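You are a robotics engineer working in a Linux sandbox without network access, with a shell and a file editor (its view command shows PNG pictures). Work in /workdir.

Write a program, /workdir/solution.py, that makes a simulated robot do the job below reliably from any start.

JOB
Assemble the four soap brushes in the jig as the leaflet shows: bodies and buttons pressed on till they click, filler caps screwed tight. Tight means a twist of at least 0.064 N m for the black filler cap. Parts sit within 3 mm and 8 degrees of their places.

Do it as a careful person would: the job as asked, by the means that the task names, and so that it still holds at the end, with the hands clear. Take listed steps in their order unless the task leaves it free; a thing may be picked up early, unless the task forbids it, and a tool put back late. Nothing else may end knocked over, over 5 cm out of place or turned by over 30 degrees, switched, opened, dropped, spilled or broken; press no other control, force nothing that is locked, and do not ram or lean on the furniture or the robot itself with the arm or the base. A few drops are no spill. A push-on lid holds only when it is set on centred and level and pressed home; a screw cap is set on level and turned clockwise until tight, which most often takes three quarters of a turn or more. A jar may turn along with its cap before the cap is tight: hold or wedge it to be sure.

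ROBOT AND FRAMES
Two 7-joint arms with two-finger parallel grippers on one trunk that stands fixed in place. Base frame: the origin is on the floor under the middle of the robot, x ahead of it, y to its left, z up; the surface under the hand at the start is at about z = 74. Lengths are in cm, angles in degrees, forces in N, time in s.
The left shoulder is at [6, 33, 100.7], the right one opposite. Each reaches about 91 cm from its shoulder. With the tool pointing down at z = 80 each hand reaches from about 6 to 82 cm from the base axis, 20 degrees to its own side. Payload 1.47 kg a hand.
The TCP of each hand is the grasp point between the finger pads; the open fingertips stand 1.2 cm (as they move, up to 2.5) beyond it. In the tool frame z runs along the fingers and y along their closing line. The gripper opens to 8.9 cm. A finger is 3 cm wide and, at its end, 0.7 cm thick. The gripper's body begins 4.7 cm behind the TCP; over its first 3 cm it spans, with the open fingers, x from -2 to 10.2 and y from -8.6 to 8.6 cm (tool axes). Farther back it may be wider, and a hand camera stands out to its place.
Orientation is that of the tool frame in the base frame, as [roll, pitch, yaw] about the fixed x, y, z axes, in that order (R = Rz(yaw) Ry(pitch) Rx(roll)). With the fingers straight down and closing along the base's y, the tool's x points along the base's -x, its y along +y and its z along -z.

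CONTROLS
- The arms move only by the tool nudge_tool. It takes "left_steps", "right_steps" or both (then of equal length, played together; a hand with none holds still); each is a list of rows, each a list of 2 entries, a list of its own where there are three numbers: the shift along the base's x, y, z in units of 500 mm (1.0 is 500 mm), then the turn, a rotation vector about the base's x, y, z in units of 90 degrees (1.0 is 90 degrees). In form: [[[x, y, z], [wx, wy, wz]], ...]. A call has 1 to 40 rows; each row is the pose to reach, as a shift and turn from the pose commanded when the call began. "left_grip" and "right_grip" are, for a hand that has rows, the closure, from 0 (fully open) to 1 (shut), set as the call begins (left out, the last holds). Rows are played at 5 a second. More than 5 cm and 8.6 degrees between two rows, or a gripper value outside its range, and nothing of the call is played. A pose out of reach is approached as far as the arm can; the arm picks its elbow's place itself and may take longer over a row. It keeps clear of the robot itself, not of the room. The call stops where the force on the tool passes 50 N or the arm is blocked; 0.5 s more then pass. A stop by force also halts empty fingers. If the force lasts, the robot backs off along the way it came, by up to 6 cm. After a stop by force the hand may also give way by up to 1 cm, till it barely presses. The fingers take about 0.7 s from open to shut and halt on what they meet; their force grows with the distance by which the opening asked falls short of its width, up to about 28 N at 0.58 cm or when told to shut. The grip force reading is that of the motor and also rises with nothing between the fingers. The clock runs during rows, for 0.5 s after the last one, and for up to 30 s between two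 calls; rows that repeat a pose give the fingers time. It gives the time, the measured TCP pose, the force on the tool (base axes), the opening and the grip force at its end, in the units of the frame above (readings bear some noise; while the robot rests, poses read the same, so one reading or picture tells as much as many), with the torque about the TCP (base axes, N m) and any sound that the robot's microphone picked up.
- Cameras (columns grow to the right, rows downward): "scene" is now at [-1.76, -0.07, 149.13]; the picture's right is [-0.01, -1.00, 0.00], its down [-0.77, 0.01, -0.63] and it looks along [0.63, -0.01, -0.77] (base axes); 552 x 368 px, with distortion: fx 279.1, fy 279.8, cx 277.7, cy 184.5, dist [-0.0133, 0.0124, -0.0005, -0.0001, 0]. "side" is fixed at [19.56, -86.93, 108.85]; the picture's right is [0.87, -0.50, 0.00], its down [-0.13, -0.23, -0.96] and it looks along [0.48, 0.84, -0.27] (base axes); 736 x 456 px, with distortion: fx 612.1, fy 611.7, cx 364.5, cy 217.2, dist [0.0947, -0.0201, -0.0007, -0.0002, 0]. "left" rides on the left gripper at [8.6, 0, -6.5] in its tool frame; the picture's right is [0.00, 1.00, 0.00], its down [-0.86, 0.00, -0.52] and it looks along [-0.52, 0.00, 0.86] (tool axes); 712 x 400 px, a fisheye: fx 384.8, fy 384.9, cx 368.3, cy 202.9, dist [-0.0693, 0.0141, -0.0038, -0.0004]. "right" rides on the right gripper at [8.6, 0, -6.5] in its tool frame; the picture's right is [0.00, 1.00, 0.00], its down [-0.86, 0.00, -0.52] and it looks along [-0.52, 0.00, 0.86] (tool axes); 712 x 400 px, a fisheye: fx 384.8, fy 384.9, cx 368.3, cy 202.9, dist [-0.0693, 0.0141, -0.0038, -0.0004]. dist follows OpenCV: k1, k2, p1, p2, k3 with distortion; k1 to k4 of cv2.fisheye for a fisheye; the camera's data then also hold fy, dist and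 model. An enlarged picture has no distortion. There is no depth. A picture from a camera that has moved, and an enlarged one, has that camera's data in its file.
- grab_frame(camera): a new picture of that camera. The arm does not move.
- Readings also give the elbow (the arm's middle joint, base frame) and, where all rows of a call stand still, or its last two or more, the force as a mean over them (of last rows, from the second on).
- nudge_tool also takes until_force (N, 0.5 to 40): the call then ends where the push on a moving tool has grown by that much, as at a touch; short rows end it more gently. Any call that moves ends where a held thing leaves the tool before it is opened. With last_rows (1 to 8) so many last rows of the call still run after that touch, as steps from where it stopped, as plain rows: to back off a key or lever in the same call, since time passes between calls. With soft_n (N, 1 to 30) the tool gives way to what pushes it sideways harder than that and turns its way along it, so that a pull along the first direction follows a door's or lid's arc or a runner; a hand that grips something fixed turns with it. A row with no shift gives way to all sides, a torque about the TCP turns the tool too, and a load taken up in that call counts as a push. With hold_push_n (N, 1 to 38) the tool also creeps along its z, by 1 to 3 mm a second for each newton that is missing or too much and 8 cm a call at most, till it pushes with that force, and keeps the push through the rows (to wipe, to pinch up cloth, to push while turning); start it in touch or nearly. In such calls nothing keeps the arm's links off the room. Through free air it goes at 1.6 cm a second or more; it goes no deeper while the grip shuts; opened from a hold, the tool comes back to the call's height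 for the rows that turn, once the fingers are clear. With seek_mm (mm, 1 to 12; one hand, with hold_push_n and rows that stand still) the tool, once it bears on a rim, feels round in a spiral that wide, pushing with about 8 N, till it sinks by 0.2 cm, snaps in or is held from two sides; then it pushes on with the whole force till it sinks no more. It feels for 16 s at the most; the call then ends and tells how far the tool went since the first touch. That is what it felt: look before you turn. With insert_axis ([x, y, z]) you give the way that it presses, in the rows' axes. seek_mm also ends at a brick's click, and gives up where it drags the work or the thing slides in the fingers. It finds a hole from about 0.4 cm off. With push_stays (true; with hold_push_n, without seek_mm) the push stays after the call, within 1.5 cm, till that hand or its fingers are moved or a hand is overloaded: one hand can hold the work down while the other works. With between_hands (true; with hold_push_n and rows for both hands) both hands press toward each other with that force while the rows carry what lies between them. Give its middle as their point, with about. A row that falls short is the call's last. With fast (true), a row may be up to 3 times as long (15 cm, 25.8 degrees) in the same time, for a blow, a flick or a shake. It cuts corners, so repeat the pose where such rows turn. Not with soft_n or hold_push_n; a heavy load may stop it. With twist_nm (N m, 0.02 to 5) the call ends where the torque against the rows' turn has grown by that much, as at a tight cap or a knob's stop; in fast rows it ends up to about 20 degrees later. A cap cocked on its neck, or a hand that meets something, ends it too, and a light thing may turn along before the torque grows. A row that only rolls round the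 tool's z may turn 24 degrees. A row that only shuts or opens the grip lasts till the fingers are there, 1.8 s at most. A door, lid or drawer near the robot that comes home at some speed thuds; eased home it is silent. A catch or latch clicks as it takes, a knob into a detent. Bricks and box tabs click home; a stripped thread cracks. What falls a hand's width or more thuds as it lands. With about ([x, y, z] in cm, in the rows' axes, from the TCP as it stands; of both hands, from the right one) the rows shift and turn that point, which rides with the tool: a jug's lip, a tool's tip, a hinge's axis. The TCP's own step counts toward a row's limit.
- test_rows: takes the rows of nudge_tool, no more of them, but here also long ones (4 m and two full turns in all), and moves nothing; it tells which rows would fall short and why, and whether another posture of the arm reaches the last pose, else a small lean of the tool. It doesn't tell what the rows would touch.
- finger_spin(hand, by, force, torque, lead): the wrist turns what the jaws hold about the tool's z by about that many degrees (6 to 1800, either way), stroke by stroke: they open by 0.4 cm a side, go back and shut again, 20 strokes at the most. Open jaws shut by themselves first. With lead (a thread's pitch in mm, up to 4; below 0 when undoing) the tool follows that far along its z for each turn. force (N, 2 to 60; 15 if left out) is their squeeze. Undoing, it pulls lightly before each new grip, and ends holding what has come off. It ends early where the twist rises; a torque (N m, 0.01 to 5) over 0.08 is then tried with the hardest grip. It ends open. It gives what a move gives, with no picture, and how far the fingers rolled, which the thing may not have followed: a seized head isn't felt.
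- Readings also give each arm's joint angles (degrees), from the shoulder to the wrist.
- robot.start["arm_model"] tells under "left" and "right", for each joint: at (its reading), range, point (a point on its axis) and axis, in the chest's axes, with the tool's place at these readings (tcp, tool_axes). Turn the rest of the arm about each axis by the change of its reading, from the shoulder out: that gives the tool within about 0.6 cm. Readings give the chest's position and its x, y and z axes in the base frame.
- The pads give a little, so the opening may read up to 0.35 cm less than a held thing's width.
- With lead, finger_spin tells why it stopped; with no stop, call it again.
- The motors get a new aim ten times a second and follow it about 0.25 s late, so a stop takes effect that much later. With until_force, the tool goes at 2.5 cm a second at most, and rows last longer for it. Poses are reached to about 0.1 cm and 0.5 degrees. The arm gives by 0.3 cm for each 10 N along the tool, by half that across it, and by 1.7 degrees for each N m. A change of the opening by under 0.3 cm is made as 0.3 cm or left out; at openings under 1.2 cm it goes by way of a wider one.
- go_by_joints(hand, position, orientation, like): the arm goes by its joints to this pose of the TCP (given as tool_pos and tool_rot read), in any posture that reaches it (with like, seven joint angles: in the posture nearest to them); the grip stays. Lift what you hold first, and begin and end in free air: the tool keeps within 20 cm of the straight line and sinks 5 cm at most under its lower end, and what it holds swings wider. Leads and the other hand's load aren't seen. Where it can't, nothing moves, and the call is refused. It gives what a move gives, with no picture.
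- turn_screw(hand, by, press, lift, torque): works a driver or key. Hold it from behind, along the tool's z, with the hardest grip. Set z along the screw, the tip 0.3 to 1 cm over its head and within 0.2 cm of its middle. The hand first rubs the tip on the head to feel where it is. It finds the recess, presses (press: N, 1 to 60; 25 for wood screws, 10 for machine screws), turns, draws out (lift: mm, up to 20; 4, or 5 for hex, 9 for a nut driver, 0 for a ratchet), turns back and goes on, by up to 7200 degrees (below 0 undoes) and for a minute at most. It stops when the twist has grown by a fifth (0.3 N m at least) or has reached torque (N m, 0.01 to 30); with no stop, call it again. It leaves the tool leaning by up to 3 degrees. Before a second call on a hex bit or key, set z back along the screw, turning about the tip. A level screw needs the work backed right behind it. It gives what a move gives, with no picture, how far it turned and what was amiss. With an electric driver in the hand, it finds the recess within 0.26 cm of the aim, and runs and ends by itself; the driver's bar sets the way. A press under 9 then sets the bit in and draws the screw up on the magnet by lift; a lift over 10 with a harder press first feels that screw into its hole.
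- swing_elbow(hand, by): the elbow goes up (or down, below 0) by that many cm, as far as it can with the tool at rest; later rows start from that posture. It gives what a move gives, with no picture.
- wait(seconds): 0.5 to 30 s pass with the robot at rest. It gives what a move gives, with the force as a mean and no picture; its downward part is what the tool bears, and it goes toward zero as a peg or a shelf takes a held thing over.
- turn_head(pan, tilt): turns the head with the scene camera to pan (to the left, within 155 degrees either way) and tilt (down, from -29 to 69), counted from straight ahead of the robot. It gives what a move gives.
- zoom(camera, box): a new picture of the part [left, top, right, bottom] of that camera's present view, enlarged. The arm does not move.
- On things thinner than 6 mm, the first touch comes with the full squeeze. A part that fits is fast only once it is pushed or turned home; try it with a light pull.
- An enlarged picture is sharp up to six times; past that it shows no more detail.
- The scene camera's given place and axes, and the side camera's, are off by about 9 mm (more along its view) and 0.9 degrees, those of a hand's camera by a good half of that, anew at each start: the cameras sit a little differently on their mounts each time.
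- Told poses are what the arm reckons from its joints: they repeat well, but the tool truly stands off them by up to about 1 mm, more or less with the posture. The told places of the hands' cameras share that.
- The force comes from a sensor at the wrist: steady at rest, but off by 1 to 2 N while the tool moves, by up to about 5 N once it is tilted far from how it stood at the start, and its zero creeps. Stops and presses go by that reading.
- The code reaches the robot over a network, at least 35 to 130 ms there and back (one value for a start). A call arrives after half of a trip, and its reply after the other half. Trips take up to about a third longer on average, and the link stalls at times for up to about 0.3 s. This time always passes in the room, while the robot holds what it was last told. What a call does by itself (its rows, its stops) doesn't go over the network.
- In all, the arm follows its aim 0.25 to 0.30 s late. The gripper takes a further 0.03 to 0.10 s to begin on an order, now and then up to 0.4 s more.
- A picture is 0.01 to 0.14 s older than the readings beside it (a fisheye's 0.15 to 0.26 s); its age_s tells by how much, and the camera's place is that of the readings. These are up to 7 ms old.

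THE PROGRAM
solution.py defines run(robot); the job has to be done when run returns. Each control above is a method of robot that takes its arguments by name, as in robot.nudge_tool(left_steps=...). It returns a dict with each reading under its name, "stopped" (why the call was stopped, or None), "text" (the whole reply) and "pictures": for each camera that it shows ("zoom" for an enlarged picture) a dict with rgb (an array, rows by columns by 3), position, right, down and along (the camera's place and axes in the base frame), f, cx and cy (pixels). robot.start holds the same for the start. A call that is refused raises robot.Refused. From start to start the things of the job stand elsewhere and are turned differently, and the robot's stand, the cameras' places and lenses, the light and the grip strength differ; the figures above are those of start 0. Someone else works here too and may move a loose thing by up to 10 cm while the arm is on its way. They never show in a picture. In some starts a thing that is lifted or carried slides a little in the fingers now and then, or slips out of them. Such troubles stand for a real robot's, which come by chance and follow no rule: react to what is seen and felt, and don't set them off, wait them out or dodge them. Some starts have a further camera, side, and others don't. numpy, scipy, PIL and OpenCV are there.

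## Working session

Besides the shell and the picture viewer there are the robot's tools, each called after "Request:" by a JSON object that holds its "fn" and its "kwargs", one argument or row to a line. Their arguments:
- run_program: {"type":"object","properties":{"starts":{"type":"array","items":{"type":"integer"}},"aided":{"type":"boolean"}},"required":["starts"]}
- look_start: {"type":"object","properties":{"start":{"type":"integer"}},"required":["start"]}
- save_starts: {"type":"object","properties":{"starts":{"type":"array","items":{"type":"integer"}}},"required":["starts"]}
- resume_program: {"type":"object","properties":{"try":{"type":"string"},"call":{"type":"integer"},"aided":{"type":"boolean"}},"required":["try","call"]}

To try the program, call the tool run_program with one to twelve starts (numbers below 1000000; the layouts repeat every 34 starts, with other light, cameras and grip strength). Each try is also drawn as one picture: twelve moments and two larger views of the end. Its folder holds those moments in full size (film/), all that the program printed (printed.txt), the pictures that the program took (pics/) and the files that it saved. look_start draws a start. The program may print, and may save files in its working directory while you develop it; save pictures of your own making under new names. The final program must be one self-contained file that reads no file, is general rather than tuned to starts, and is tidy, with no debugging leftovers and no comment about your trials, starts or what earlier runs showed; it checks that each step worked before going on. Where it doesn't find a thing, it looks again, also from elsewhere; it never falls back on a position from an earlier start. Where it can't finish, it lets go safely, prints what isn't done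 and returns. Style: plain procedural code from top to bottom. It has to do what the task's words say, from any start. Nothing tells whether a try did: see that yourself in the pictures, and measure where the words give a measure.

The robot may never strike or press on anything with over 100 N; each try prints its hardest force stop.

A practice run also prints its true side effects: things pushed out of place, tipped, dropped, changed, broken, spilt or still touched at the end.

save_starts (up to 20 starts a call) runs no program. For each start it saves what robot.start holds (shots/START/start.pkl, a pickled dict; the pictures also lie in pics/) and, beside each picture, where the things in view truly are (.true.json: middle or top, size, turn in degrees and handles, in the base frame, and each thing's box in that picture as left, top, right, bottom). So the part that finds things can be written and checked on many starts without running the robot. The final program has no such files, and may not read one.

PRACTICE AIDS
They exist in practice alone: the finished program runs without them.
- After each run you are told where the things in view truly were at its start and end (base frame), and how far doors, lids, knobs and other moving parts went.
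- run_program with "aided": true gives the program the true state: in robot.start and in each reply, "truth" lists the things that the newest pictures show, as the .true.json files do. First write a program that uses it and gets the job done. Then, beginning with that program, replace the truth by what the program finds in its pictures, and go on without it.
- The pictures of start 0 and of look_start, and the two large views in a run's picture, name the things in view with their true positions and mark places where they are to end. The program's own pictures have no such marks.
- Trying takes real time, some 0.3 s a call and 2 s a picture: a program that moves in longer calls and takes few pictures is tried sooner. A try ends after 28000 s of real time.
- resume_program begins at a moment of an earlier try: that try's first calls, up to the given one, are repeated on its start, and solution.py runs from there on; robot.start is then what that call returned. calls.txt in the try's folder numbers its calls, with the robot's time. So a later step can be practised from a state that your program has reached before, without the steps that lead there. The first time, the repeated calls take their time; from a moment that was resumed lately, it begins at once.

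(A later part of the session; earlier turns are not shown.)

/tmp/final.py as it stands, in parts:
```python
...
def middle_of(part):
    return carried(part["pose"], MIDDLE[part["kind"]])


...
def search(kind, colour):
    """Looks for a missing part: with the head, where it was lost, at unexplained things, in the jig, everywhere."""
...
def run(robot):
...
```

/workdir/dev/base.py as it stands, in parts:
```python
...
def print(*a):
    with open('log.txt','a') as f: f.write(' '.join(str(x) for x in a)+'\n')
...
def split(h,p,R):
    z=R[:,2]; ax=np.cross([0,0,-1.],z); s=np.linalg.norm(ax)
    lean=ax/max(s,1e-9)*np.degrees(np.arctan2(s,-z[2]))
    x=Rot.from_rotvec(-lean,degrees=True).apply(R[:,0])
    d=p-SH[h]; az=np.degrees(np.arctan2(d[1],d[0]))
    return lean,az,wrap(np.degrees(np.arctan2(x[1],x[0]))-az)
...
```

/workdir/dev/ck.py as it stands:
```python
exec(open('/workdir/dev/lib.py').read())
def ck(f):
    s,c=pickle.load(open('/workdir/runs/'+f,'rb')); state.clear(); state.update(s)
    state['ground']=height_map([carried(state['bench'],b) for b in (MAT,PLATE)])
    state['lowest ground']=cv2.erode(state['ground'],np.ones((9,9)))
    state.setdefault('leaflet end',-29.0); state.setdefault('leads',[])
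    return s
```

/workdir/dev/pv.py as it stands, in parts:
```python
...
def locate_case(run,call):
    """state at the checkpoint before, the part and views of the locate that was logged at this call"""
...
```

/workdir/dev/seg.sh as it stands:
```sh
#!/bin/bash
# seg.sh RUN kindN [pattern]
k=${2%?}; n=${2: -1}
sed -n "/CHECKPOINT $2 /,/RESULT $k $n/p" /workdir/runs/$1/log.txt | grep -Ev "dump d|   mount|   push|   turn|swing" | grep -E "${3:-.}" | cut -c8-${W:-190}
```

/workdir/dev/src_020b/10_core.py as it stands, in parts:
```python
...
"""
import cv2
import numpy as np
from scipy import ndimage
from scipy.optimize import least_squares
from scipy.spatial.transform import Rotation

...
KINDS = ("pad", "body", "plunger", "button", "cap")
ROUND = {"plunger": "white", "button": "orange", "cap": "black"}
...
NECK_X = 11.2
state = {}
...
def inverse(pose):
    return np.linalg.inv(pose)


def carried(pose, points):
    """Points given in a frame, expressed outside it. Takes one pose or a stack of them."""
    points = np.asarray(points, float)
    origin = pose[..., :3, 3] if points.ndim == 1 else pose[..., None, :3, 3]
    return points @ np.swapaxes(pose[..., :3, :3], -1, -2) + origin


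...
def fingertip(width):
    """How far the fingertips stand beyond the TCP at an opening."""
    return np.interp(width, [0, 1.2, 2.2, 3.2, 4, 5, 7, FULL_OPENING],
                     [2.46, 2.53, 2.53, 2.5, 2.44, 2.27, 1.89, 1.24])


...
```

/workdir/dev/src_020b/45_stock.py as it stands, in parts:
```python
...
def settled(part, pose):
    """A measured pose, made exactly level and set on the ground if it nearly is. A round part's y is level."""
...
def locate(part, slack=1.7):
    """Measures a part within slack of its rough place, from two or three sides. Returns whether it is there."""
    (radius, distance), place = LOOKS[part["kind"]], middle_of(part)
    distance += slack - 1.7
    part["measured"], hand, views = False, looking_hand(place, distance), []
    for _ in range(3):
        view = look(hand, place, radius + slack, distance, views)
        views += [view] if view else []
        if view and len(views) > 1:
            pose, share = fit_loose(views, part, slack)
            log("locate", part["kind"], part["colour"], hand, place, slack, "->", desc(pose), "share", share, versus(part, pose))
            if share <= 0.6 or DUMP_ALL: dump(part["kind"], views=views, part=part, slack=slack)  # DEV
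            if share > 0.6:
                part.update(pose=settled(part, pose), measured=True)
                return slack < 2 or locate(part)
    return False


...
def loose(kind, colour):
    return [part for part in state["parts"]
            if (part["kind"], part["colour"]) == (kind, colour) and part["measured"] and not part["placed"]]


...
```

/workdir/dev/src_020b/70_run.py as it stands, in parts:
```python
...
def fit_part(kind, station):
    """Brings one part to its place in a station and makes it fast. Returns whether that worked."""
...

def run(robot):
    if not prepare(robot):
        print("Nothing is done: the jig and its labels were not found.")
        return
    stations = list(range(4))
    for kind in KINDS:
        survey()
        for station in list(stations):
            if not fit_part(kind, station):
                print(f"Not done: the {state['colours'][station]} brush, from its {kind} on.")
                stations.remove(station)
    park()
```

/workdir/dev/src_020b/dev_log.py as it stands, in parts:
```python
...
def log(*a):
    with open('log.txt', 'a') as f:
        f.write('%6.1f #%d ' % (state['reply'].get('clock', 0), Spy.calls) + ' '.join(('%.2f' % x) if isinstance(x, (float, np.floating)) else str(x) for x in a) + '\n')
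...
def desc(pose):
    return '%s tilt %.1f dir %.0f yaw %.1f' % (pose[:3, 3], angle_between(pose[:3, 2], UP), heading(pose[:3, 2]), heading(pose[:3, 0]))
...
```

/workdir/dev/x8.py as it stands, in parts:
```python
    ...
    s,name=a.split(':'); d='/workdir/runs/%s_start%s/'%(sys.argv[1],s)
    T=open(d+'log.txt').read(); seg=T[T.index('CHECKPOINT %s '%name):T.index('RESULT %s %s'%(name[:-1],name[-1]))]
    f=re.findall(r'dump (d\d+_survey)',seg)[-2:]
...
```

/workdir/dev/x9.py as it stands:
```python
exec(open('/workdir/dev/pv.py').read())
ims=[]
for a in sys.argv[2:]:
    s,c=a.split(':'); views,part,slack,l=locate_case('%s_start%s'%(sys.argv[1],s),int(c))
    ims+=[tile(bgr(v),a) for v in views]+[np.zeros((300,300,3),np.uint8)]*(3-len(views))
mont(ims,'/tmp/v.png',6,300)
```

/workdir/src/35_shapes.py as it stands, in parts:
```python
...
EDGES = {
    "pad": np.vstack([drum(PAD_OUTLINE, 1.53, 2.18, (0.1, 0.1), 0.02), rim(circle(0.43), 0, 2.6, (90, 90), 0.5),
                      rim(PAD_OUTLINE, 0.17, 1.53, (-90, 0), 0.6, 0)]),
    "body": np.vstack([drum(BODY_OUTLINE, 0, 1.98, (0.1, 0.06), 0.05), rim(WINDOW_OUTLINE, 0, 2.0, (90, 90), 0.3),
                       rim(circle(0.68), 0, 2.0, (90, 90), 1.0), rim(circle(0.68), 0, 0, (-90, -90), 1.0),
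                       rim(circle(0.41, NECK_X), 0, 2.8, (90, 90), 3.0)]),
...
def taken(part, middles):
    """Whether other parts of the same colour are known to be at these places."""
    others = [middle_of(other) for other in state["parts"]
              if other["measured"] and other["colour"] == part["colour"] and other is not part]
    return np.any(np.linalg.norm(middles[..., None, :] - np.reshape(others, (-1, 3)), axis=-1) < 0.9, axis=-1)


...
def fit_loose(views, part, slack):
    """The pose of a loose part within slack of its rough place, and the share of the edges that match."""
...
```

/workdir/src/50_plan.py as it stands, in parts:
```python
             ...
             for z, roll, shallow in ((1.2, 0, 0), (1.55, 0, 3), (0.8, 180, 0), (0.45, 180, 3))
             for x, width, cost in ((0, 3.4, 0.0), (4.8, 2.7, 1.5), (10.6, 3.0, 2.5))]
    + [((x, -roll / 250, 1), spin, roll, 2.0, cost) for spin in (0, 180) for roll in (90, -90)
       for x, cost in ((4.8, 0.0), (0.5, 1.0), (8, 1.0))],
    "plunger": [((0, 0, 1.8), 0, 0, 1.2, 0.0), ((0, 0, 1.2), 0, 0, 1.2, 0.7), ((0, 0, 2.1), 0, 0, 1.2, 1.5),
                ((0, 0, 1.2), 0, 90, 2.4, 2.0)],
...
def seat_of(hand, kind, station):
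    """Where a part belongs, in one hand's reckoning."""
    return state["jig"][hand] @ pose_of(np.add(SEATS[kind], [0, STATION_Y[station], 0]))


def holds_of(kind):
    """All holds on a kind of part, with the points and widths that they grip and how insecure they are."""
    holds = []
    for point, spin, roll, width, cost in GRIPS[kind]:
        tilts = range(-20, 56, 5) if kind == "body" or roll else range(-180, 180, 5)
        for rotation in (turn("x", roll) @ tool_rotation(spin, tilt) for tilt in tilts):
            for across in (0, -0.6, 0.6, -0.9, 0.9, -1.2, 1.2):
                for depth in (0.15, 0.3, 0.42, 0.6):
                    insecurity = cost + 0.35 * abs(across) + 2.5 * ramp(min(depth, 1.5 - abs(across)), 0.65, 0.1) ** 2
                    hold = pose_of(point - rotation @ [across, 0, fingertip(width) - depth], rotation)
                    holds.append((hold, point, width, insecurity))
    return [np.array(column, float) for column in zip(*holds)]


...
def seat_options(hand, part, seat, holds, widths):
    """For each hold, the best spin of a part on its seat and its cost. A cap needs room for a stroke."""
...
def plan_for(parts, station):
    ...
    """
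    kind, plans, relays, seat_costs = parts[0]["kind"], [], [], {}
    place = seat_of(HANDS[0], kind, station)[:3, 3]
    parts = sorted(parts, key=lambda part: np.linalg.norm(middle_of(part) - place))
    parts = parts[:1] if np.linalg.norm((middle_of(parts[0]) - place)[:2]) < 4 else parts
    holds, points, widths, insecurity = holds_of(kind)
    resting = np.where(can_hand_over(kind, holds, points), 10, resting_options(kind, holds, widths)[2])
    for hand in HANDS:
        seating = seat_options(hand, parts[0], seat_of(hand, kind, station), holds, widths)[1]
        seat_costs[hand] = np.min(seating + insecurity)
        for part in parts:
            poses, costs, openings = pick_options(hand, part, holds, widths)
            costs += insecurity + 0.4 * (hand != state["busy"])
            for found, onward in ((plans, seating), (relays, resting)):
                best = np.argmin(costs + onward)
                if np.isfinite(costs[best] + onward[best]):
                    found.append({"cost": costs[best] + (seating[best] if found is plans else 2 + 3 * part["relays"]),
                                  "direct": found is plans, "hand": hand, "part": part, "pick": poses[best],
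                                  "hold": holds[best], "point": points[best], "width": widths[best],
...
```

View /tmp/v.png

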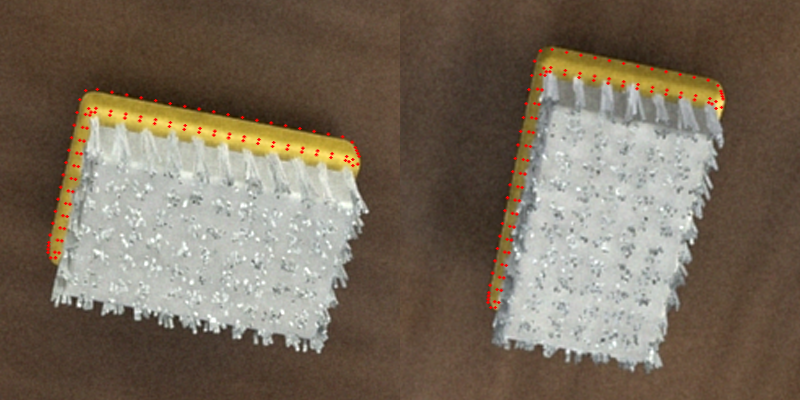

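```bash
cd /workdir && for a in "2 body0" "9 body0" "7 body0" "11 body3" "12 body3" "15 body2" "5 body2" "12 body2" "7 body2"; do set -- $a; echo "== $a"; W=175 dev/seg.sh 021_start$1 $2 "DROP|locate body|PLAN|FAILED|LOST|hover|down|shut|taker|hand over|SET DOWN|RESULT|SHORT|BLOCK|WOUND" | head -32; done
```

```text
== 2 body0
#310 PLAN body 0 left cost 1.18 True [66.22 30.7  75.91] tool 0.00 point [0.  0.  1.2] in tool [-0.6   0.    1.89]
#313 hover body left [60.92 30.66 74.92] tilt 0.1 dir -12 yaw 0.0 moved [-0.01 -0.05  0.01] share 0.81 | err [-0.03 -0.04  0.01] true tilt 0 yaw 0.0
#315 down False [-0.06  0.01  0.02] [ 0.  -0.1  0.1]
#316 shut 3.39 28.4 [-0.2  0.2  1.4]
#318 DROP body [ 3.3  15.36] height 6.96
#321 LOST body [59.5  14.94 86.19] None 0.0
#333 locate body green left [64.26 14.94 75.91] 1.70 -> [58.69 14.43 75.74] tilt 23.7 dir 92 yaw 2.3 share 0.92 | err [-0.08 -0.    0.2 ] true tilt 24 yaw 2.0
#333 NO PLAN body 0 1
#342 locate body green left [63.98 15.04 76.63] 1.70 -> [58.69 14.4  75.78] tilt 23.7 dir 92 yaw 2.2 share 0.91 | err [-0.08 -0.04  0.24] true tilt 24 yaw 2.0
#342 NO PLAN body 0 1
#342 RESULT body 0 False
== 9 body0
#288 PLAN body 0 left cost 1.18 True [65.51 30.79 75.87] tool 0.00 point [0.  0.  1.2] in tool [-0.6   0.    1.89]
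#291 hover body left [60.16 30.97 74.88] tilt 0.1 dir 1 yaw -2.0 moved [-0.05  0.    0.  ] share 0.86 | err [ 0.01 -0.02 -0.03] true tilt 0 yaw -2.0
#293 down False [-0.05  0.    0.03] [-0.2  0.1 -0.1]
#294 shut 3.4 27.8 [-0.3 -0.2  0. ]
#296 DROP body [ 3.45 15.31] height 6.98
#299 LOST body [54.62 14.92 86.15] None 0.0
#311 locate body green left [59.38 14.91 75.87] 1.70 -> [53.79 14.99 75.26] tilt 12.0 dir 91 yaw -1.1 share 0.94 | err [ 0.03 -0.02  0.07] true tilt 12 yaw -1.0
#311 NO PLAN body 0 1
#320 locate body green left [59.08 15.09 76.27] 1.70 -> [53.83 15.   75.27] tilt 11.9 dir 91 yaw -1.1 share 0.94 | err [ 0.07 -0.01  0.08] true tilt 12 yaw -1.0
#320 NO PLAN body 0 1
#320 RESULT body 0 False
== 7 body0
#348 PLAN body 0 left cost 0.94 True [66.2  40.68 75.88] tool 0.00 point [0.  0.  1.2] in tool [0.   0.   1.89]
#351 hover body left [60.91 40.65 74.89] tilt 0.1 dir -13 yaw -0.1 moved [ 0.   -0.04  0.01] share 0.85 | err [-0.04 -0.06 -0.02] true tilt 0 yaw 0.0
#353 down False [0.04 0.01 0.  ] [ 0.2  0.2 -0.1]
#354 shut 3.39 27.5 [-0.1  0.2  0.1]
#356 DROP body [ 3.22 15.32] height 7.01
#359 LOST body [58.96 25.02 86.19] None 0.0
#371 locate body green left [64.22 25.02 75.88] 1.70 -> [58.61 24.3  75.82] tilt 25.5 dir 93 yaw 3.9 share 0.96 | err [-0.08 -0.04  0.14] true tilt 26 yaw 4.0
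#371 NO PLAN body 0 1
#380 locate body green left [63.88 25.09 76.68] 1.70 -> [58.59 24.34 75.81] tilt 25.7 dir 93 yaw 3.9 share 0.96 | err [-0.1   0.    0.14] true tilt 26 yaw 4.0
#380 NO PLAN body 0 1
#380 RESULT body 0 False
== 11 body3
#471 PLAN body 3 left cost 0.62 True [66.28 29.71 75.85] tool 0.00 point [0.  0.  1.2] in tool [0.   0.   1.89]
#473 hover body left [60.93 29.72 74.86] tilt 0.1 dir 1 yaw -0.0 moved [-0.05  0.01  0.01] share 0.86 | err [-0.02  6.02 -0.05] true tilt 0 yaw 0.0
#475 down False [-0.03 -0.01  0.01] [ 0.5 -0.2  0.5]
#476 shut 3.38 27.8 [-0.5  0.1  2.2]
#478 DROP body [ 3.56 -0.17] height 7.03
#481 LOST body [59.18  4.49 86.15] None 0.0
#493 locate body yellow left [64.51  4.5  77.05] 1.70 -> [57.97  3.41 77.94] tilt 90.1 dir 94 yaw 3.9 share 0.92 | err [-3.29  3.87 -1.75] true tilt 0 yaw 0.0
#493 NO PLAN body 3 1
#502 locate body yellow left [63.19  4.77 77.73] 1.70 -> [58.03  3.4  78.03] tilt 90.1 dir 94 yaw 4.0 share 0.87 | err [-3.23  3.87 -1.67] true tilt 0 yaw 0.0
#502 NO PLAN body 3 1
#502 RESULT body 3 False
== 12 body3
#511 PLAN body 3 left cost 0.58 True [71.23 39.7  75.88] tool 0.00 point [0.  0.  1.2] in tool [0.   0.   1.89]
#513 hover body left [65.9  39.69 74.88] tilt 0.0 dir 22 yaw 0.1 moved [-0.03 -0.01  0.  ] share 0.87 | err [-0.05  5.89 -0.03] true tilt 0 yaw 1.0
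#515 down False [0.01 0.   0.01] [0.2 0.1 0.2]
#516 shut 3.4 27.8 [-0.2 -0.3  1.1]
#518 DROP body [3.74 2.41] height 7.01
#521 LOST body [64.43 16.88 86.21] None 0.0
#533 locate body yellow left [69.72 16.89 77.08] 1.70 -> [63.85 15.28 77.88] tilt 89.8 dir -88 yaw 1.5 share 0.93 | err [-2.26  2.72 -1.85] true tilt 0 yaw -1.0
#533 NO PLAN body 3 1
#542 locate body yellow left [69.17 14.42 77.78] 1.70 -> [63.83 15.29 77.84] tilt 89.6 dir -88 yaw 1.7 share 0.95 | err [-2.28  2.74 -1.86] true tilt 0 yaw -1.0
#542 NO PLAN body 3 1
#542 RESULT body 3 False
== 15 body2
#368 PLAN body 2 left cost 0.12 True [61.73 38.63 75.9 ] tool 0.00 point [0.  0.  1.2] in tool [0.   0.   1.89]
#370 hover body left [56.5  37.58 74.91] tilt 0.1 dir 14 yaw 11.2 moved [-0.04 -0.02  0.01] share 0.86 | err [ 0.05 -0.08  0.  ] true tilt 0 yaw 11.0
#372 down False [-0.   -0.02 -0.01] [-0.3 -0.1  0.3]
#373 shut 3.44 27.4 [-0.3 -0.2 -0. ]
#375 DROP body [ 2.64 11.78] height 7.00
#378 LOST body [58.44 11.1  86.18] None 0.0
#390 locate body pink left [65.34 13.63 75.9 ] 1.70 -> [57.88 11.79 78.69] tilt 115.1 dir 92 yaw 3.9 share 0.91 | err [0.06 0.02 0.11] true tilt 116 yaw -168.0
#390 NO PLAN body 2 1
#399 locate body pink left [65.24 13.63 75.9 ] 1.70 -> [57.87 11.81 78.66] tilt 115.4 dir 92 yaw 4.0 share 0.92 | err [0.05 0.05 0.06] true tilt 116 yaw -168.0
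#399 NO PLAN body 2 1
#399 RESULT body 2 False
== 5 body2
#565 PLAN body 2 left cost 3.96 True [57.99 44.87 75.87] tool 0.00 point [0.  0.  1.2] in tool [0.   0.   1.89]
#570 hover body left [63.23 44.9  74.87] tilt 0.0 dir 28 yaw -179.9 moved [-0.05  0.02  0.  ] share 0.87 | err [-0.02 -0.01 -0.03] true tilt 0 yaw -180.0
#572 down False [ 0.05 -0.03 -0.06] [ 0.2 -0.4  0. ]
#573 shut 3.38 27.8 [ 0.2 -0.4  0. ]
#576 DROP body [7.27 4.93] height 7.02
#579 LOST body [62.95  8.69 86.12] None 0.0
#592 locate body pink left [69.87 11.25 77.07] 1.70 -> [62.58 10.22 77.52] tilt 44.6 dir 100 yaw -0.8 share 0.97 | err [-0.02  0.02 -0.04] true tilt 45 yaw -11.0
#599 PLAN body 2 left cost 4.07 True [67.68 10.84 79.17] tool 43.54 point [4.8 0.  1.2] in tool [0.9  0.   2.09]
#604 hover body left [62.56 10.18 77.54] tilt 44.6 dir 100 yaw -0.9 moved [-0.02 -0.04  0.01] share 0.79 | err [-0.04 -0.03 -0.03] true tilt 45 yaw -11.0
#606 down False [ 0.01 -0.01 -0.01] [0.2 0.1 0.3]
#607 shut 3.2 27.9 [-0.1  0.3  0.5]
#607 GRIP FAILED
#614 locate body pink left [67.68 10.84 79.17] 1.70 -> [62.59 10.23 77.57] tilt 44.8 dir 100 yaw -0.7 share 0.98 | err [-0.02  0.03  0.02] true tilt 45 yaw -11.0
#614 PLAN body 2 left cost 6.68 True [67.68 10.86 79.23] tool 43.72 point [4.8 0.  1.2] in tool [0.9  0.   2.09]
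#616 hover body left [62.6  10.21 77.58] tilt 44.8 dir 100 yaw -0.7 moved [ 0.01 -0.02  0.  ] share 0.82 | err [-0.01  0.01  0.02] true tilt 45 yaw -11.0
#618 down False [-0.   -0.04 -0.02] [ 0.1   0.2  -0.01]
#619 shut 3.17 27.9 [ 0.    0.5  -0.01]
#619 GRIP FAILED
#626 locate body pink left [67.68 10.86 79.23] 1.70 -> [62.6  10.24 77.41] tilt 44.4 dir 100 yaw -0.6 share 0.94 | err [-0.01  0.05 -0.13] true tilt 45 yaw -10.0
#626 PLAN body 2 right cost 9.22 False [67.69 10.87 79.08] tool 47.41 point [ 4.8  -0.36  1.  ] in tool [0.   0.   1.93]
#631 hover body right [62.6  10.39 77.42] tilt 44.5 dir 100 yaw -0.8 moved [-0.    0.15  0.  ] share 0.74 | err [-0.01  0.18 -0.12] true tilt 45 yaw -10.0
#633 down False [0.07 0.13 0.02] [ 0.1 -0.1  0.1]
#634 shut 2.02 27.7 [ 0.1 -0.2  0. ]
#635 SET DOWN [39.1  -9.48 75.2 ] tilt 43.9 dir 105 yaw 15.0 5.61
#649 locate body pink right [44.08 -7.4  75.77] 3 -> [39.32 -9.75 74.01] tilt 0.4 dir -133 yaw 12.3 share 0.95 | err [ 0.05 -0.01  0.03] true tilt 0 yaw 12.0
#653 locate body pink right [44.5  -8.62 74.97] 1.70 -> [39.33 -9.82 73.88] tilt 0.7 dir -113 yaw 12.4 share 0.93 | err [ 0.05 -0.08 -0.09] true tilt 0 yaw 12.0
#653 PLAN body 2 right cost 0.26 True [44.51 -8.69 74.97] tool 5.00 point [0.  0.  1.2] in tool [-0.    0.    1.88]
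#655 hover body right [39.25 -9.75 73.99] tilt 0.1 dir 22 yaw 12.4 moved [-0.08  0.07  0.02] share 0.82 | err [-0.03 -0.   -0.02] true tilt 0 yaw 12.0
#657 down False [ 0.01 -0.   -0.01] [-0.2 -0.1  0.1]
#658 shut 3.38 28.0 [-0.2  0.   0.1]
#679 RESULT body 2 True
== 12 body2
#405 PLAN body 2 left cost 0.08 True [71.21 51.65 75.88] tool 0.00 point [0.  0.  1.2] in tool [0.   0.   1.89]
#407 hover body left [65.87 51.7  74.9 ] tilt 0.1 dir -5 yaw 0.1 moved [-0.04  0.05  0.02] share 0.83 | err [-0.08  0.01 -0.02] true tilt 0 yaw 0.0
#409 down False [ 0.02 -0.03 -0.03] [ 0.  -0.1 -0.1]
#410 shut 3.4 27.9 [0.  0.1 0.1]
#412 DROP body [3.37 3.68] height 7.01
#415 LOST body [64.03 18.21 86.14] None 0.0
#427 locate body pink left [70.02 20.08 77.08] 1.70 -> [63.41 20.62 77.4 ] tilt 33.9 dir 89 yaw -11.9 share 0.97 | err [-0.09  0.01  0.15] true tilt 34 yaw -17.0
#427 PLAN body 2 left cost 5.53 False [68.56 20.1  78.91] tool 33.91 point [10.6  0.   1.2] in tool [0.6  0.   1.91]
#429 hover body left [63.41 20.6  77.39] tilt 34.0 dir 90 yaw -11.8 moved [ 0.01 -0.02 -0.02] share 0.83 | err [-0.09 -0.    0.15] true tilt 34 yaw -17.0
#431 down False [ 0.04 -0.07 -0.02] [0.3 0.1 0.4]
#432 shut 3.0 28.5 [0.3 0.3 0.4]
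#433 LOST body [73.38 21.06 82.55] stopped in row 2 (left hand): the held thing left the tool; the commanded pose is now the measured one 1.27
#445 locate body pink left [68.77 20.88 77.08] 1.70 -> [63.48 20.59 77.41] tilt 35.4 dir 88 yaw -12.7 share 0.96 | err [-0.01 -0.07  0.14] true tilt 35 yaw -18.0
#445 PLAN body 2 left cost 5.59 False [68.63 20.01 78.91] tool 35.35 point [10.6  0.   1.2] in tool [0.6  0.   1.91]
#447 hover body left [63.53 20.68 77.42] tilt 35.3 dir 87 yaw -12.8 moved [0.05 0.09 0.  ] share 0.80 | err [0.04 0.01 0.13] true tilt 35 yaw -18.0
#449 down False [ 0.03 -0.02  0.01] [-0.2 -0.3  0.4]
#450 shut 3.0 28.7 [-0.3 -0.2  0.4]
#451 SET DOWN [43.67 26.5  73.99] tilt 0.0 dir -36 yaw 0.2 0.11
#463 locate body pink left [49.   26.49 75.13] 3 -> [43.62 26.49 74.14] tilt 0.3 dir -116 yaw -0.1 share 0.97 | err [-0.04 -0.03  0.15] true tilt 0 yaw 0.0
#467 locate body pink left [48.91 26.47 74.98] 1.70 -> [43.6  26.53 74.12] tilt 0.5 dir -94 yaw -0.1 share 0.97 | err [-0.05  0.01  0.12] true tilt 0 yaw 0.0
#467 PLAN body 2 left cost 0.26 True [48.9  26.51 74.98] tool 10.00 point [0.  0.  1.2] in tool [-0.    0.    1.88]
#469 hover body left [43.56 26.51 74.  ] tilt 0.2 dir -5 yaw -0.1 moved [-0.05 -0.01  0.02] share 0.81 | err [-0.09  0.   -0.02] true tilt 0 yaw 0.0
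#471 down False [ 0.01 -0.02 -0.  ] [-0.4 -0.3  0.2]
#472 shut 3.4 27.9 [-0.  -0.2  0.4]
#511 RESULT body 2 True
== 7 body2
#389 PLAN body 2 left cost 0.13 True [61.56 47.14 75.88] tool 0.00 point [0.  0.  1.2] in tool [0.   0.   1.89]
#391 hover body left [56.3  47.95 74.9 ] tilt 0.2 dir -6 yaw -8.9 moved [-0.03 -0.01  0.03] share 0.85 | err [-0.11 -0.07 -0.01] true tilt 0 yaw -9.0
#393 down False [-0.01 -0.01  0.03] [-0.1 -0.   0.1]
#394 shut 3.39 27.8 [-0.1  0.2  0.2]
#396 DROP body [2.98 5.  ] height 7.01
#399 LOST body [58.79 14.67 86.19] None 0.0
#411 locate body pink left [64.78 17.16 77.08] 1.70 -> [69.39 17.07 77.89] tilt 94.8 dir -93 yaw 177.8 share 0.69 | err [-0.09 -0.91  0.01] true tilt 81 yaw 25.0
#411 PLAN body 2 left cost 9.63 False [64.08 16.28 78.34] tool 7.56 point [ 4.8  -0.36  1.  ] in tool [-0.9   0.    1.93]
#413 hover body left [69.42 17.06 77.89] tilt 94.9 dir -92 yaw 178.2 moved [ 0.03 -0.01  0.  ] share 0.79 | err [-0.05 -0.97  0.01] true tilt 81 yaw 25.0
#415 down False [-0.04 -0.03 -0.02] [0.1 0.1 0. ]
#416 shut 2.0 27.8 [ 0.1  0.1 -0.2]
#417 SET DOWN [44.82 -3.78 75.18] tilt 44.2 dir 180 yaw 90.0 6.77
#429 locate body pink left [44.11  1.46 76.08] 3 -> [45.2   7.   76.15] tilt 177.3 dir -74 yaw -89.6 share 0.97 | err [-0.14 -0.01 -0.1 ] true tilt 177 yaw 91.0
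#433 locate body pink left [45.25  1.66 75.4 ] 1.70 -> [45.2   7.   76.13] tilt 176.7 dir -83 yaw -89.5 share 0.98 | err [-0.14 -0.02 -0.06] true tilt 177 yaw 91.0
#433 PLAN body 2 left cost 5.45 False [45.26  1.65 75.43] tool 16.69 point [0.  0.  0.8] in tool [-0.   -0.    1.88]
#435 hover body left [45.2   7.11 76.16] tilt 176.9 dir -83 yaw -89.3 moved [-0.    0.11  0.03] share 0.80 | err [-0.12  0.09 -0.05] true tilt 177 yaw 91.0
#437 down False [ 0.02 -0.06  0.03] [ 0.   0.1 -0.1]
#438 shut 3.39 27.9 [0.  0.2 0.2]
#442 taker None [-0.13 -3.82  1.4 ] [  -0.3    4.6    9.8  135.9   83.6   68.4 -137.7] [ -53.3   67.6   73.2  136.5   37.6   12.7 -127.7]
#444 hand over None 3.01 [ 1.6 -0.9 -0.4] [-1.7  3.4 -1.8]
#448 SET DOWN [35.04 -7.87 73.98] tilt 0.0 dir 169 yaw 15.0 1.23
#461 locate body pink right [40.22 -6.46 75.16] 3 -> [35.16 -7.87 74.07] tilt 0.1 dir -124 yaw 15.2 share 0.96 | err [ 0.12 -0.07  0.08] true tilt 0 yaw 15.0
#465 locate body pink right [40.27 -6.48 74.98] 1.70 -> [35.15 -7.86 74.09] tilt 0.1 dir -176 yaw 15.2 share 0.97 | err [ 0.11 -0.06  0.1 ] true tilt 0 yaw 15.0
#465 PLAN body 2 right cost 0.76 True [40.27 -6.47 74.98] tool 0.00 point [0.  0.  1.2] in tool [0.   0.   1.89]
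#467 hover body right [35.08 -7.79 74.  ] tilt 0.1 dir 19 yaw 15.2 moved [-0.07  0.07  0.02] share 0.85 | err [ 0.04  0.01 -0.01] true tilt 0 yaw 15.0
#469 down False [-0.   -0.03 -0.  ] [-0.1  0.1 -0.1]
#470 shut 3.39 28.1 [0.  0.1 0. ]
#509 RESULT body 2 True
```

```bash
cd /workdir && python - <<'E'
import subprocess,re
out=[]
for s,name in ((2,'body0'),(9,'body0'),(7,'body0'),(11,'body3'),(12,'body3'),(15,'body2')):
    T=open('runs/021_start%d/log.txt'%s).read(); seg=T[T.index('CHECKPOINT %s '%name):]; seg=seg[seg.index('DROP'):seg.index('NO PLAN')]
    out.append('%d:%s'%(s,re.findall(r'#(\d+) locate body',seg)[-1]))
print(out); subprocess.run(['python','dev/x9.py','021']+out)
E
```

```text
['2:333', '9:311', '7:371', '11:493', '12:533', '15:390']
```

View /tmp/v.png

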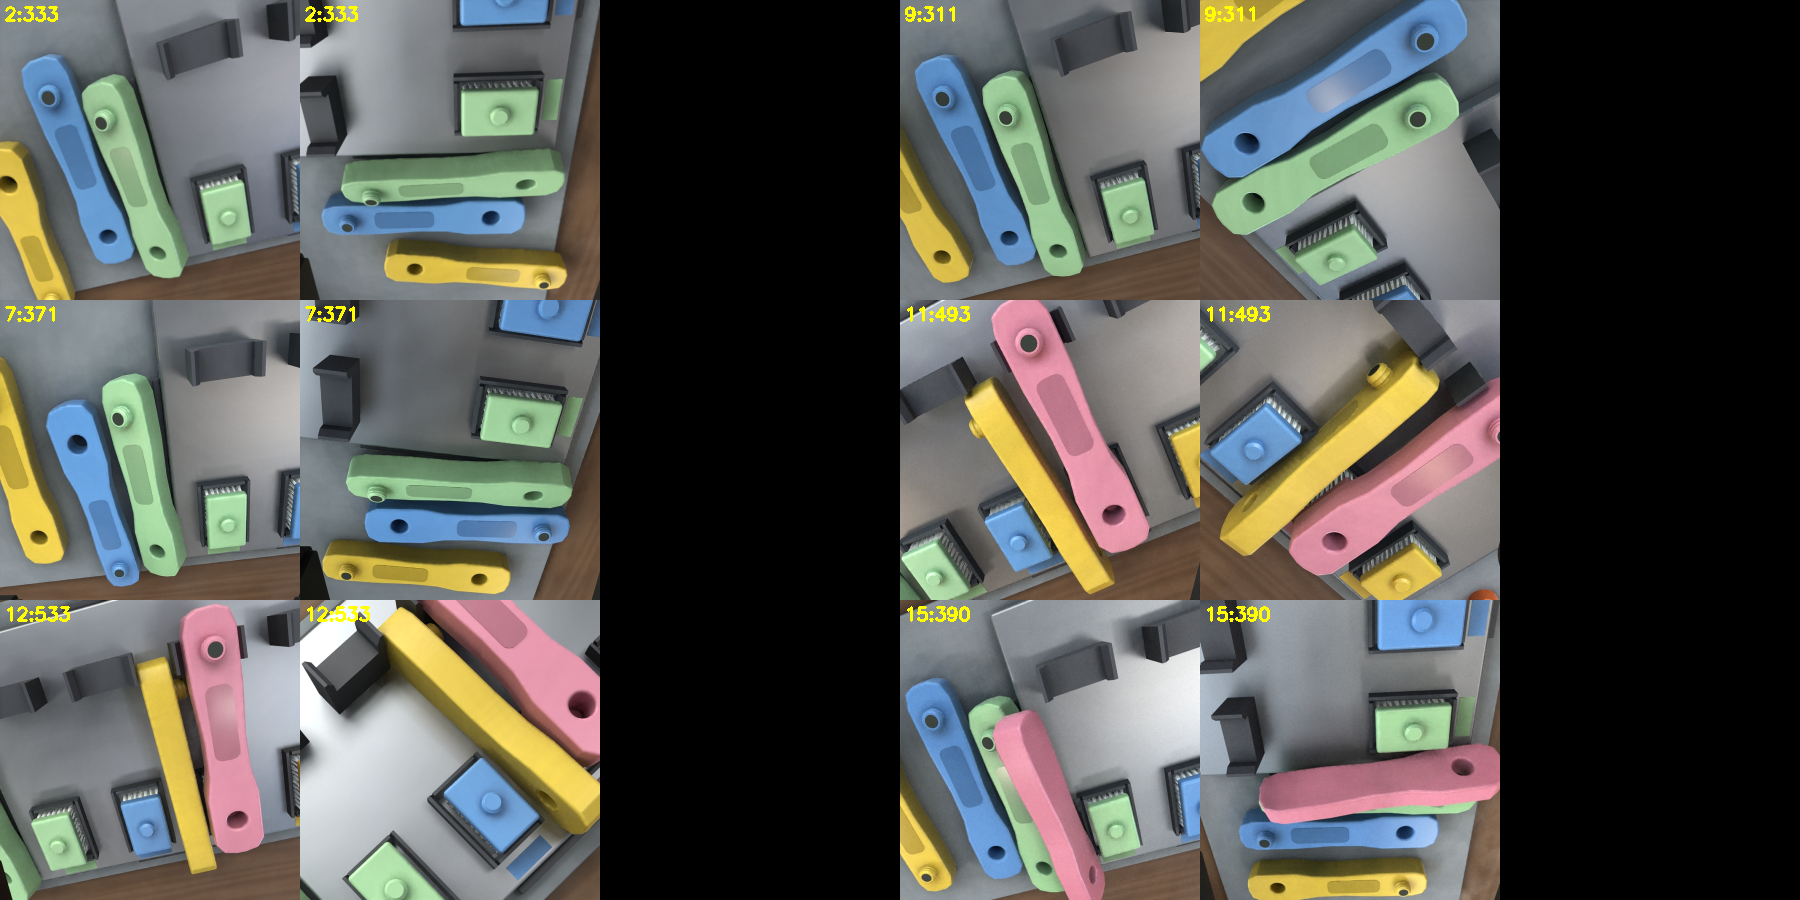

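```bash
cd /workdir && python - <<'E'
import glob,re,collections
n=collections.Counter(); 
for d in sorted(glob.glob('runs/01[4579]_*')+glob.glob('runs/02[01]_*')):
    try: L=open(d+'/log.txt').read().split('\n')
    except: continue
    out=[]; picks=collections.Counter(); lastshut=None; kind=None
    for i,l in enumerate(L):
        m=re.search(r' hover (\w+)',l)
        if m: kind=m.group(1)
        if re.search(r'#\d+ shut',l): lastshut=l; picks[kind]+=1
        if ' LOST ' in l and not any('DROP' in x for x in L[i-4:i]):
            out.append('%s dt %.1f %s %s'%(kind,float(l.split()[0])-float(lastshut.split()[0]),re.search(r'\[.*?\]',l).group(0),'left' if 'left the tool' in l else l[-30:]))
    print(d[5:],sum(picks.values()),out); n.update(picks)
print(n)
E
```

```text
014_start10 3 []
014_start11 3 []
014_start6 3 []
014_start9 3 []
015_start0 31 ['body dt 2.5 [43.51  0.27 83.49] left', 'button dt 4.6 [58.19  0.01 86.01]  [58.19  0.01 86.01] None 0.97']
015_start1 27 []
015_start11 21 []
015_start17 29 []
015_start18 23 ['pad dt 3.6 [52.07  4.49 82.81] left']
015_start2 25 []
015_start20 22 ['plunger dt 3.2 [52.76 -5.7  85.35] left']
015_start21 32 []
015_start3 30 []
015_start4 25 []
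015_start5 22 ['body dt 2.3 [63.22 42.91 84.67] left', 'button dt 3.4 [60.57 -0.61 85.64] left']
015_start8 22 ['pad dt 5.1 [47.04 14.46 82.83] left']
017_start0 22 ['cap dt 2.8 [ 54.9  -38.33  81.94] left']
017_start12 22 ['body dt 2.5 [65.42 31.48 85.34] left']
017_start15 22 []
017_start16 0 []
017_start18 21 []
017_start2 20 []
017_start20 21 []
017_start21 21 []
017_start3 21 []
017_start7 21 []
017_start8 21 []
017_start9 21 []
019_start16 9 []
020_start1 25 ['pad dt 2.8 [ 57.29 -11.81  83.34] left']
020_start10 27 ['pad dt 4.1 [52.65  6.   82.84] left', 'body dt 2.8 [55.32 37.02 85.49] left', 'body dt 1.3 [55.84 34.78 79.45] left', 'body dt 2.3 [55.68 31.92 85.49] left']
020_start13 18 ['button dt 3.1 [49.07  6.34 83.52] left', 'cap dt 3.5 [58.09  0.63 86.25] left']
020_start14 29 ['body dt 3.6 [54.04 14.91 85.47] left', 'body dt 4.5 [45.51  5.61 79.23] left', 'button dt 4.1 [52.58 -5.71 86.04] n [52.58 -5.71 86.04] None 1.0']
020_start16 25 ['cap dt 2.7 [ 55.29 -21.2   85.52] left']
020_start18 28 ['body dt 2.5 [38.16  8.41 85.32] left']
020_start19 31 []
020_start20 27 []
020_start22 31 []
020_start23 30 ['pad dt 2.4 [79.42 15.7  84.92] left']
020_start6 23 []
020_start8 29 ['body dt 2.6 [38.72  9.93 85.18] left']
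021_start0 22 ['pad dt 4.7 [57.62  7.72 82.83] left', 'body dt 3.2 [59.17 16.06 85.06] left']
021_start11 12 []
021_start12 15 ['body dt 1.3 [73.38 21.06 82.55] left']
021_start15 12 []
021_start17 11 []
021_start2 12 []
021_start21 13 []
021_start3 14 []
021_start4 11 []
021_start5 14 []
021_start7 14 []
021_start9 12 []
Counter({'body': 293, 'pad': 262, 'cap': 168, 'button': 164, 'plunger': 161})
```

```bash
cd /workdir && python - <<'E'
def sub(p,old,new):
    s=open(p).read(); assert s.count(old)==1,(p,old,s.count(old)); open(p,'w').write(s.replace(old,new))
P='src/50_plan.py'
sub(P,'''             for x, width, cost in ((0, 3.4, 0.0), (4.8, 2.7, 1.5), (10.6, 3.0, 2.5))]
    + [((x, -roll / 250, 1), spin, roll, 2.0, cost) for spin in (0, 180) for roll in (90, -90)
       for x, cost in ((4.8, 0.0), (0.5, 1.0), (8, 1.0))],
''','''             for x, width, cost in ((0, 3.4, 0.0), (4.8, 2.7, 1.5), (10.6, 3.0, 2.5), (-1.1, 3.4, 4), (11.6, 3.0, 5))]
    + [((x, -roll / reach, 1), spin, roll, 2.0, cost + shallow) for spin in (0, 180) for roll in (90, -90)
       for reach, shallow in ((250, 0), (100, 3)) for x, cost in ((4.8, 0), (0.5, 1), (8, 1), (-1.4, 4), (12.6, 6))]
    + [((NECK_X, 0, 2.45), spin, 0, 1.4, 6.0) for spin in (0, 90, 180, 270)],
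''')
sub(P,'''def holds_of(kind):
    """All holds on a kind of part, with the points and widths that they grip and how insecure they are."""
''','''def meets_fingers(kind, hold, width):
    """Whether something else of a part stands in the way of fingers that grip this width of it."""
    x, y, z = carried(inverse(hold), EDGES[kind][:, :3]).T
    return np.any((np.abs(x) < 1.65) & (z < fingertip(width) + 0.08) & (np.abs(np.abs(y) - width / 2 - 1.15) < 1))


@functools.cache
def holds_of(kind):
    """All holds on a kind of part, with the points and widths that they grip and how insecure they are."""
''')
sub(P,'''                    holds.append((hold, point, width, insecurity))
''','''                    if not meets_fingers(kind, hold, width):
                        holds.append((hold, point, width, insecurity))
''')
sub(P,'''        seating = seat_options(hand, parts[0], seat_of(hand, kind, station), holds, widths)[1]
''','''        seating = seat_options(hand, parts[0], seat_of(hand, kind, station), holds, widths)[1]
        seating[(points[:, 0] > 9) | (points[:, 0] < 0)] = np.inf
''')
sub('src/10_core.py','''import cv2
import numpy as np
from scipy import ndimage
''','''import functools

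import cv2
import numpy as np
''')
P='src/35_shapes.py'
sub(P,'''    others = [middle_of(other) for other in state["parts"]
              if other["measured"] and other["colour"] == part["colour"] and other is not part]
    return np.any(np.linalg.norm(middles[..., None, :] - np.reshape(others, (-1, 3)), axis=-1) < 0.9, axis=-1)
''','''    others = [middle_of(other) + along * other["pose"][:3, 0] for other in state["parts"]
              if other["measured"] and other["colour"] == part["colour"] and other is not part
              for along in (range(-7, 8) if other["kind"] == "body" else [0])]
    gaps = KDTree(np.reshape(others, (-1, 3))).query(middles, distance_upper_bound=2)[0]
    return gaps < (0.9 if part["kind"] in ROUND else 1.4)
''')
sub('src/10_core.py','''from scipy.spatial.transform''','''from scipy.spatial import KDTree
from scipy.spatial.transform''')
P='src/45_stock.py'
sub(P,'''            if share > 0.6:
                part.update(pose=settled(part, pose), measured=True)
                return slack < 2 or locate(part)
''','''            if share > (0.6 if slack < 2 else 0.3):
                part.update(pose=settled(part, pose), measured=True)
                return slack < 2 or locate(part)
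''')
P='src/70_run.py'
sub(P,'''        for station in list(stations):
            if not fit_part(kind, station):
                print(f"Not done: the {state['colours'][station]} brush, from its {kind} on.")
                stations.remove(station)
''','''        waiting = sorted(stations, key=lambda station: way_to_jig(kind, station))
        for _ in range(2):
            waiting = [station for station in waiting if not fit_part(kind, station)]
        for station in waiting:
            print(f"Not done: the {state['colours'][station]} brush, from its {kind} on.")
            stations.remove(station)
''')
sub(P,'''def run(robot):
''','''def way_to_jig(kind, station):
    """How far the nearest part for a station lies from the jig. Near parts go first, as they are in the way of far ones."""
    parts = loose(kind, ROUND.get(kind, state["colours"][station]))
    return min((np.linalg.norm(middle_of(part) - state["bench"][:3, 3]) for part in parts), default=np.inf)


def run(robot):
''')
E
python - <<'E'
exec(open('/workdir/dev/lib.py').read())
import collections
for k in KINDS:
    t=time.time(); h,p,w,i=holds_of(k); print(k,len(h),'%.1fs'%(time.time()-t))
    if k=='body':
        for key,n in sorted(collections.Counter((tuple(a),b) for a,b in zip(p.tolist(),w.tolist())).items()): print('  ',key,n)
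E
time python dev/x16.py 021 2:333 9:311 7:371 11:493 12:533 15:390 5:592
```

```text
pad 12096 0.4s
body 32757 1.7s
   ((-1.4, -0.9, 1.0), 2.0) 896
   ((-1.4, -0.36, 1.0), 2.0) 896
   ((-1.4, 0.36, 1.0), 2.0) 896
   ((-1.4, 0.9, 1.0), 2.0) 896
   ((-1.1, 0.0, 0.45), 3.4) 896
   ((-1.1, 0.0, 0.8), 3.4) 896
   ((-1.1, 0.0, 1.2), 3.4) 896
   ((-1.1, 0.0, 1.55), 3.4) 896
   ((0.0, 0.0, 0.45), 3.4) 896
   ((0.0, 0.0, 0.8), 3.4) 896
   ((0.0, 0.0, 1.2), 3.4) 896
   ((0.0, 0.0, 1.55), 3.4) 896
   ((0.5, -0.9, 1.0), 2.0) 896
   ((0.5, -0.36, 1.0), 2.0) 896
   ((0.5, 0.36, 1.0), 2.0) 896
   ((0.5, 0.9, 1.0), 2.0) 896
   ((4.8, -0.9, 1.0), 2.0) 896
   ((4.8, -0.36, 1.0), 2.0) 896
   ((4.8, 0.0, 0.45), 2.7) 536
   ((4.8, 0.0, 0.8), 2.7) 480
   ((4.8, 0.0, 1.2), 2.7) 476
   ((4.8, 0.0, 1.55), 2.7) 533
   ((4.8, 0.36, 1.0), 2.0) 896
   ((4.8, 0.9, 1.0), 2.0) 896
   ((8.0, -0.9, 1.0), 2.0) 856
   ((8.0, -0.36, 1.0), 2.0) 784
   ((8.0, 0.36, 1.0), 2.0) 784
   ((8.0, 0.9, 1.0), 2.0) 856
   ((10.6, 0.0, 0.45), 3.0) 896
   ((10.6, 0.0, 0.8), 3.0) 896
   ((10.6, 0.0, 1.2), 3.0) 896
   ((10.6, 0.0, 1.55), 3.0) 896
   ((11.2, 0.0, 2.45), 1.4) 232
   ((11.6, 0.0, 0.45), 3.0) 896
   ((11.6, 0.0, 0.8), 3.0) 896
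   ((11.6, 0.0, 1.2), 3.0) 896
   ((11.6, 0.0, 1.55), 3.0) 896
   ((12.6, -0.9, 1.0), 2.0) 648
   ((12.6, -0.36, 1.0), 2.0) 418
   ((12.6, 0.36, 1.0), 2.0) 418
   ((12.6, 0.9, 1.0), 2.0) 648
plunger 6496 0.3s
button 6496 0.2s
cap 6496 0.2s
2:333 body [-2.17 14.92 -0.45] tilt 23.8 dir 92 yaw 2.1 0.92
   3s left cost 10.9 relay lean 24 yaw 2 [-1.1  0.   1.2] 3.4 -> tool [37.42  7.3  77.39] lean 0 dir 0 yaw -30 part [39.41  6.15 74.01] tilt 0.0 dir 0 yaw -30.0
   1s left cost 0.5 direct lean 5 yaw -30 [0.  0.  1.2] 3.4 
9:311 body [-2.14 15.54 -0.93] tilt 12.0 dir 90 yaw -1.3 0.94
   2s left cost 11.3 relay lean 12 yaw -1 [-1.1  0.   1.2] 3.4 -> tool [41.01  2.88 77.36] lean 0 dir 0 yaw -75 part [41.6   0.66 73.97] tilt 0.0 dir 0 yaw -75.0
   1s left cost 0.8 direct lean 0 yaw -75 [0.  0.  1.2] 3.4 
7:371 body [-2.52 14.76 -0.35] tilt 25.9 dir 93 yaw 3.7 0.96
   1s left cost 10.9 relay lean 26 yaw -86 [11.2   0.    2.45] 1.4 -> tool [49.98  2.46 78.66] lean 0 dir 0 yaw -75 part [39.01  0.15 73.98] tilt 0.0 dir 0 yaw 15.0
   1s left cost 1.2 direct lean 0 yaw 15 [0.  0.  1.2] 3.4 
11:493 body [-3.02 -1.17  1.77] tilt 90.0 dir 94 yaw 3.7 0.91
   1s left cost 11.8 relay lean 1 yaw 4 [-1.4  -0.36  1.  ] 2.0 -> tool [36.22  8.97 77.46] lean 46 dir 75 yaw -15 part [38.69  9.3  75.15] tilt 44.0 dir 75 yaw -15.0
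   1s left cost 0.4 direct lean 5 yaw -15 [0.  0.  1.2] 3.4 
12:533 body [-2.22  0.77  1.83] tilt 90.0 dir -88 yaw 1.5 0.93
   1s left cost 13.2 relay lean 1 yaw 2 [-1.4   0.36  1.  ] 2.0 -> tool [41.07 40.38 77.69] lean 46 dir -90 yaw 0 part [43.67 39.21 75.17] tilt 44.0 dir -90 yaw 0.0
   1s left cost 0.4 direct lean 5 yaw 0 [0.  0.  1.2] 3.4 
15:390 body [-3.27 12.17  2.48] tilt 115.2 dir 92 yaw 4.0 0.91
   1s left cost 13.1 relay lean 26 yaw 3 [ 8.  -0.9  1. ] 2.0 -> tool [46.97  8.49 78.09] lean 46 dir 75 yaw -15 part [38.77 12.3  75.19] tilt 44.0 dir 75 yaw -15.0
   1s left cost 0.4 direct lean 5 yaw -15 [0.  0.  1.2] 3.4 
5:592 body [1.66 5.55 1.36] tilt 44.6 dir 100 yaw -0.9 0.97
   1s left cost 5.3 direct lean 45 yaw -5 [4.8 0.  1.2] 2.7 
real	1m53.825s
user	1m51.921s
sys	0m1.689s
```

```bash
cd /workdir && cat > dev/x19.py <<'E'
exec(open('/workdir/dev/pv.py').read())
for a in sys.argv[2:]:
    s,c=a.split(':'); views,part,slack,l=locate_case('%s_start%s'%(sys.argv[1],s),int(c))
    t=time.time(); pose,share=fit_loose(views,part,slack); print(a,desc(pose),'%.2f'%share,'%.0fs'%(time.time()-t),end=' => ')
    if share>0.3:
        part['pose']=settled(part,pose); pose,share=fit_loose(views,part,1.7); print(desc(pose),'%.2f'%share,l.split('|')[-1][-28:])
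    else: print()
E
(python dev/x19.py 021 4:286 17:277 4:301 4:309 4:337 > /tmp/o1 &  python dev/x19.py 021 0:200 0:223 5:259 5:310 17:334 17:380 > /tmp/o2; wait; cat /tmp/o1 /tmp/o2)
```

```text
4:286 [42.73 -1.88 77.39] tilt 168.5 dir 166 yaw -85.1 0.38 25s => [42.34 -1.75 76.86] tilt 179.4 dir -138 yaw -88.5 0.92 0.78] true tilt 180 yaw 91.0
17:277 [ 57.59 -10.65  76.55] tilt 124.0 dir 80 yaw 170.9 0.39 26s => [ 57.24 -10.26  77.74] tilt 153.5 dir 79 yaw 170.8 0.84 5.76] true tilt 155 yaw -9.0
4:301 [55.67 40.63 76.23] tilt 56.5 dir -91 yaw -0.5 0.44 27s => [55.84 40.63 76.17] tilt 55.4 dir -91 yaw -0.6 0.46   -0.67] true tilt 0 yaw 0.0
4:309 [55.92 40.56 76.04] tilt 39.5 dir -90 yaw -0.5 0.55 37s => [55.93 40.43 75.7 ] tilt 30.7 dir -94 yaw -0.8 0.51 3 -1.03] true tilt 0 yaw 0.0
4:337 [56.12 24.33 79.62] tilt 174.8 dir 96 yaw -0.4 0.49 25s => [56.12 24.37 79.6 ] tilt 176.1 dir 95 yaw -0.6 0.49 3  1.02] true tilt 0 yaw 0.0
0:200 [62.47 -3.98 80.31] tilt 112.3 dir -159 yaw 122.4 -0.00 12s => 
0:223 [61.23 -3.22 78.76] tilt 88.5 dir -144 yaw -50.6 0.72 26s => [61.23 -3.22 78.76] tilt 88.5 dir -144 yaw -50.6 0.73 .21] true tilt 87 yaw -146.0
5:259 [ 60.25 -12.03  79.08] tilt 152.6 dir -47 yaw -24.3 0.17 26s => 
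5:310 [65.45 21.81 83.32] tilt 140.0 dir -92 yaw 11.1 0.15 24s => 
17:334 [56.04 19.57 79.57] tilt 179.0 dir -74 yaw 0.0 0.33 26s => [56.03 19.55 79.56] tilt 179.5 dir -62 yaw -0.0 0.33 0.95] true tilt 0 yaw -180.0
17:380 [56.48 33.9  77.04] tilt 63.2 dir 90 yaw -0.1 0.51 15s => [56.48 33.9  77.03] tilt 63.1 dir 90 yaw -0.1 0.50 0.95] true tilt 0 yaw -180.0
```

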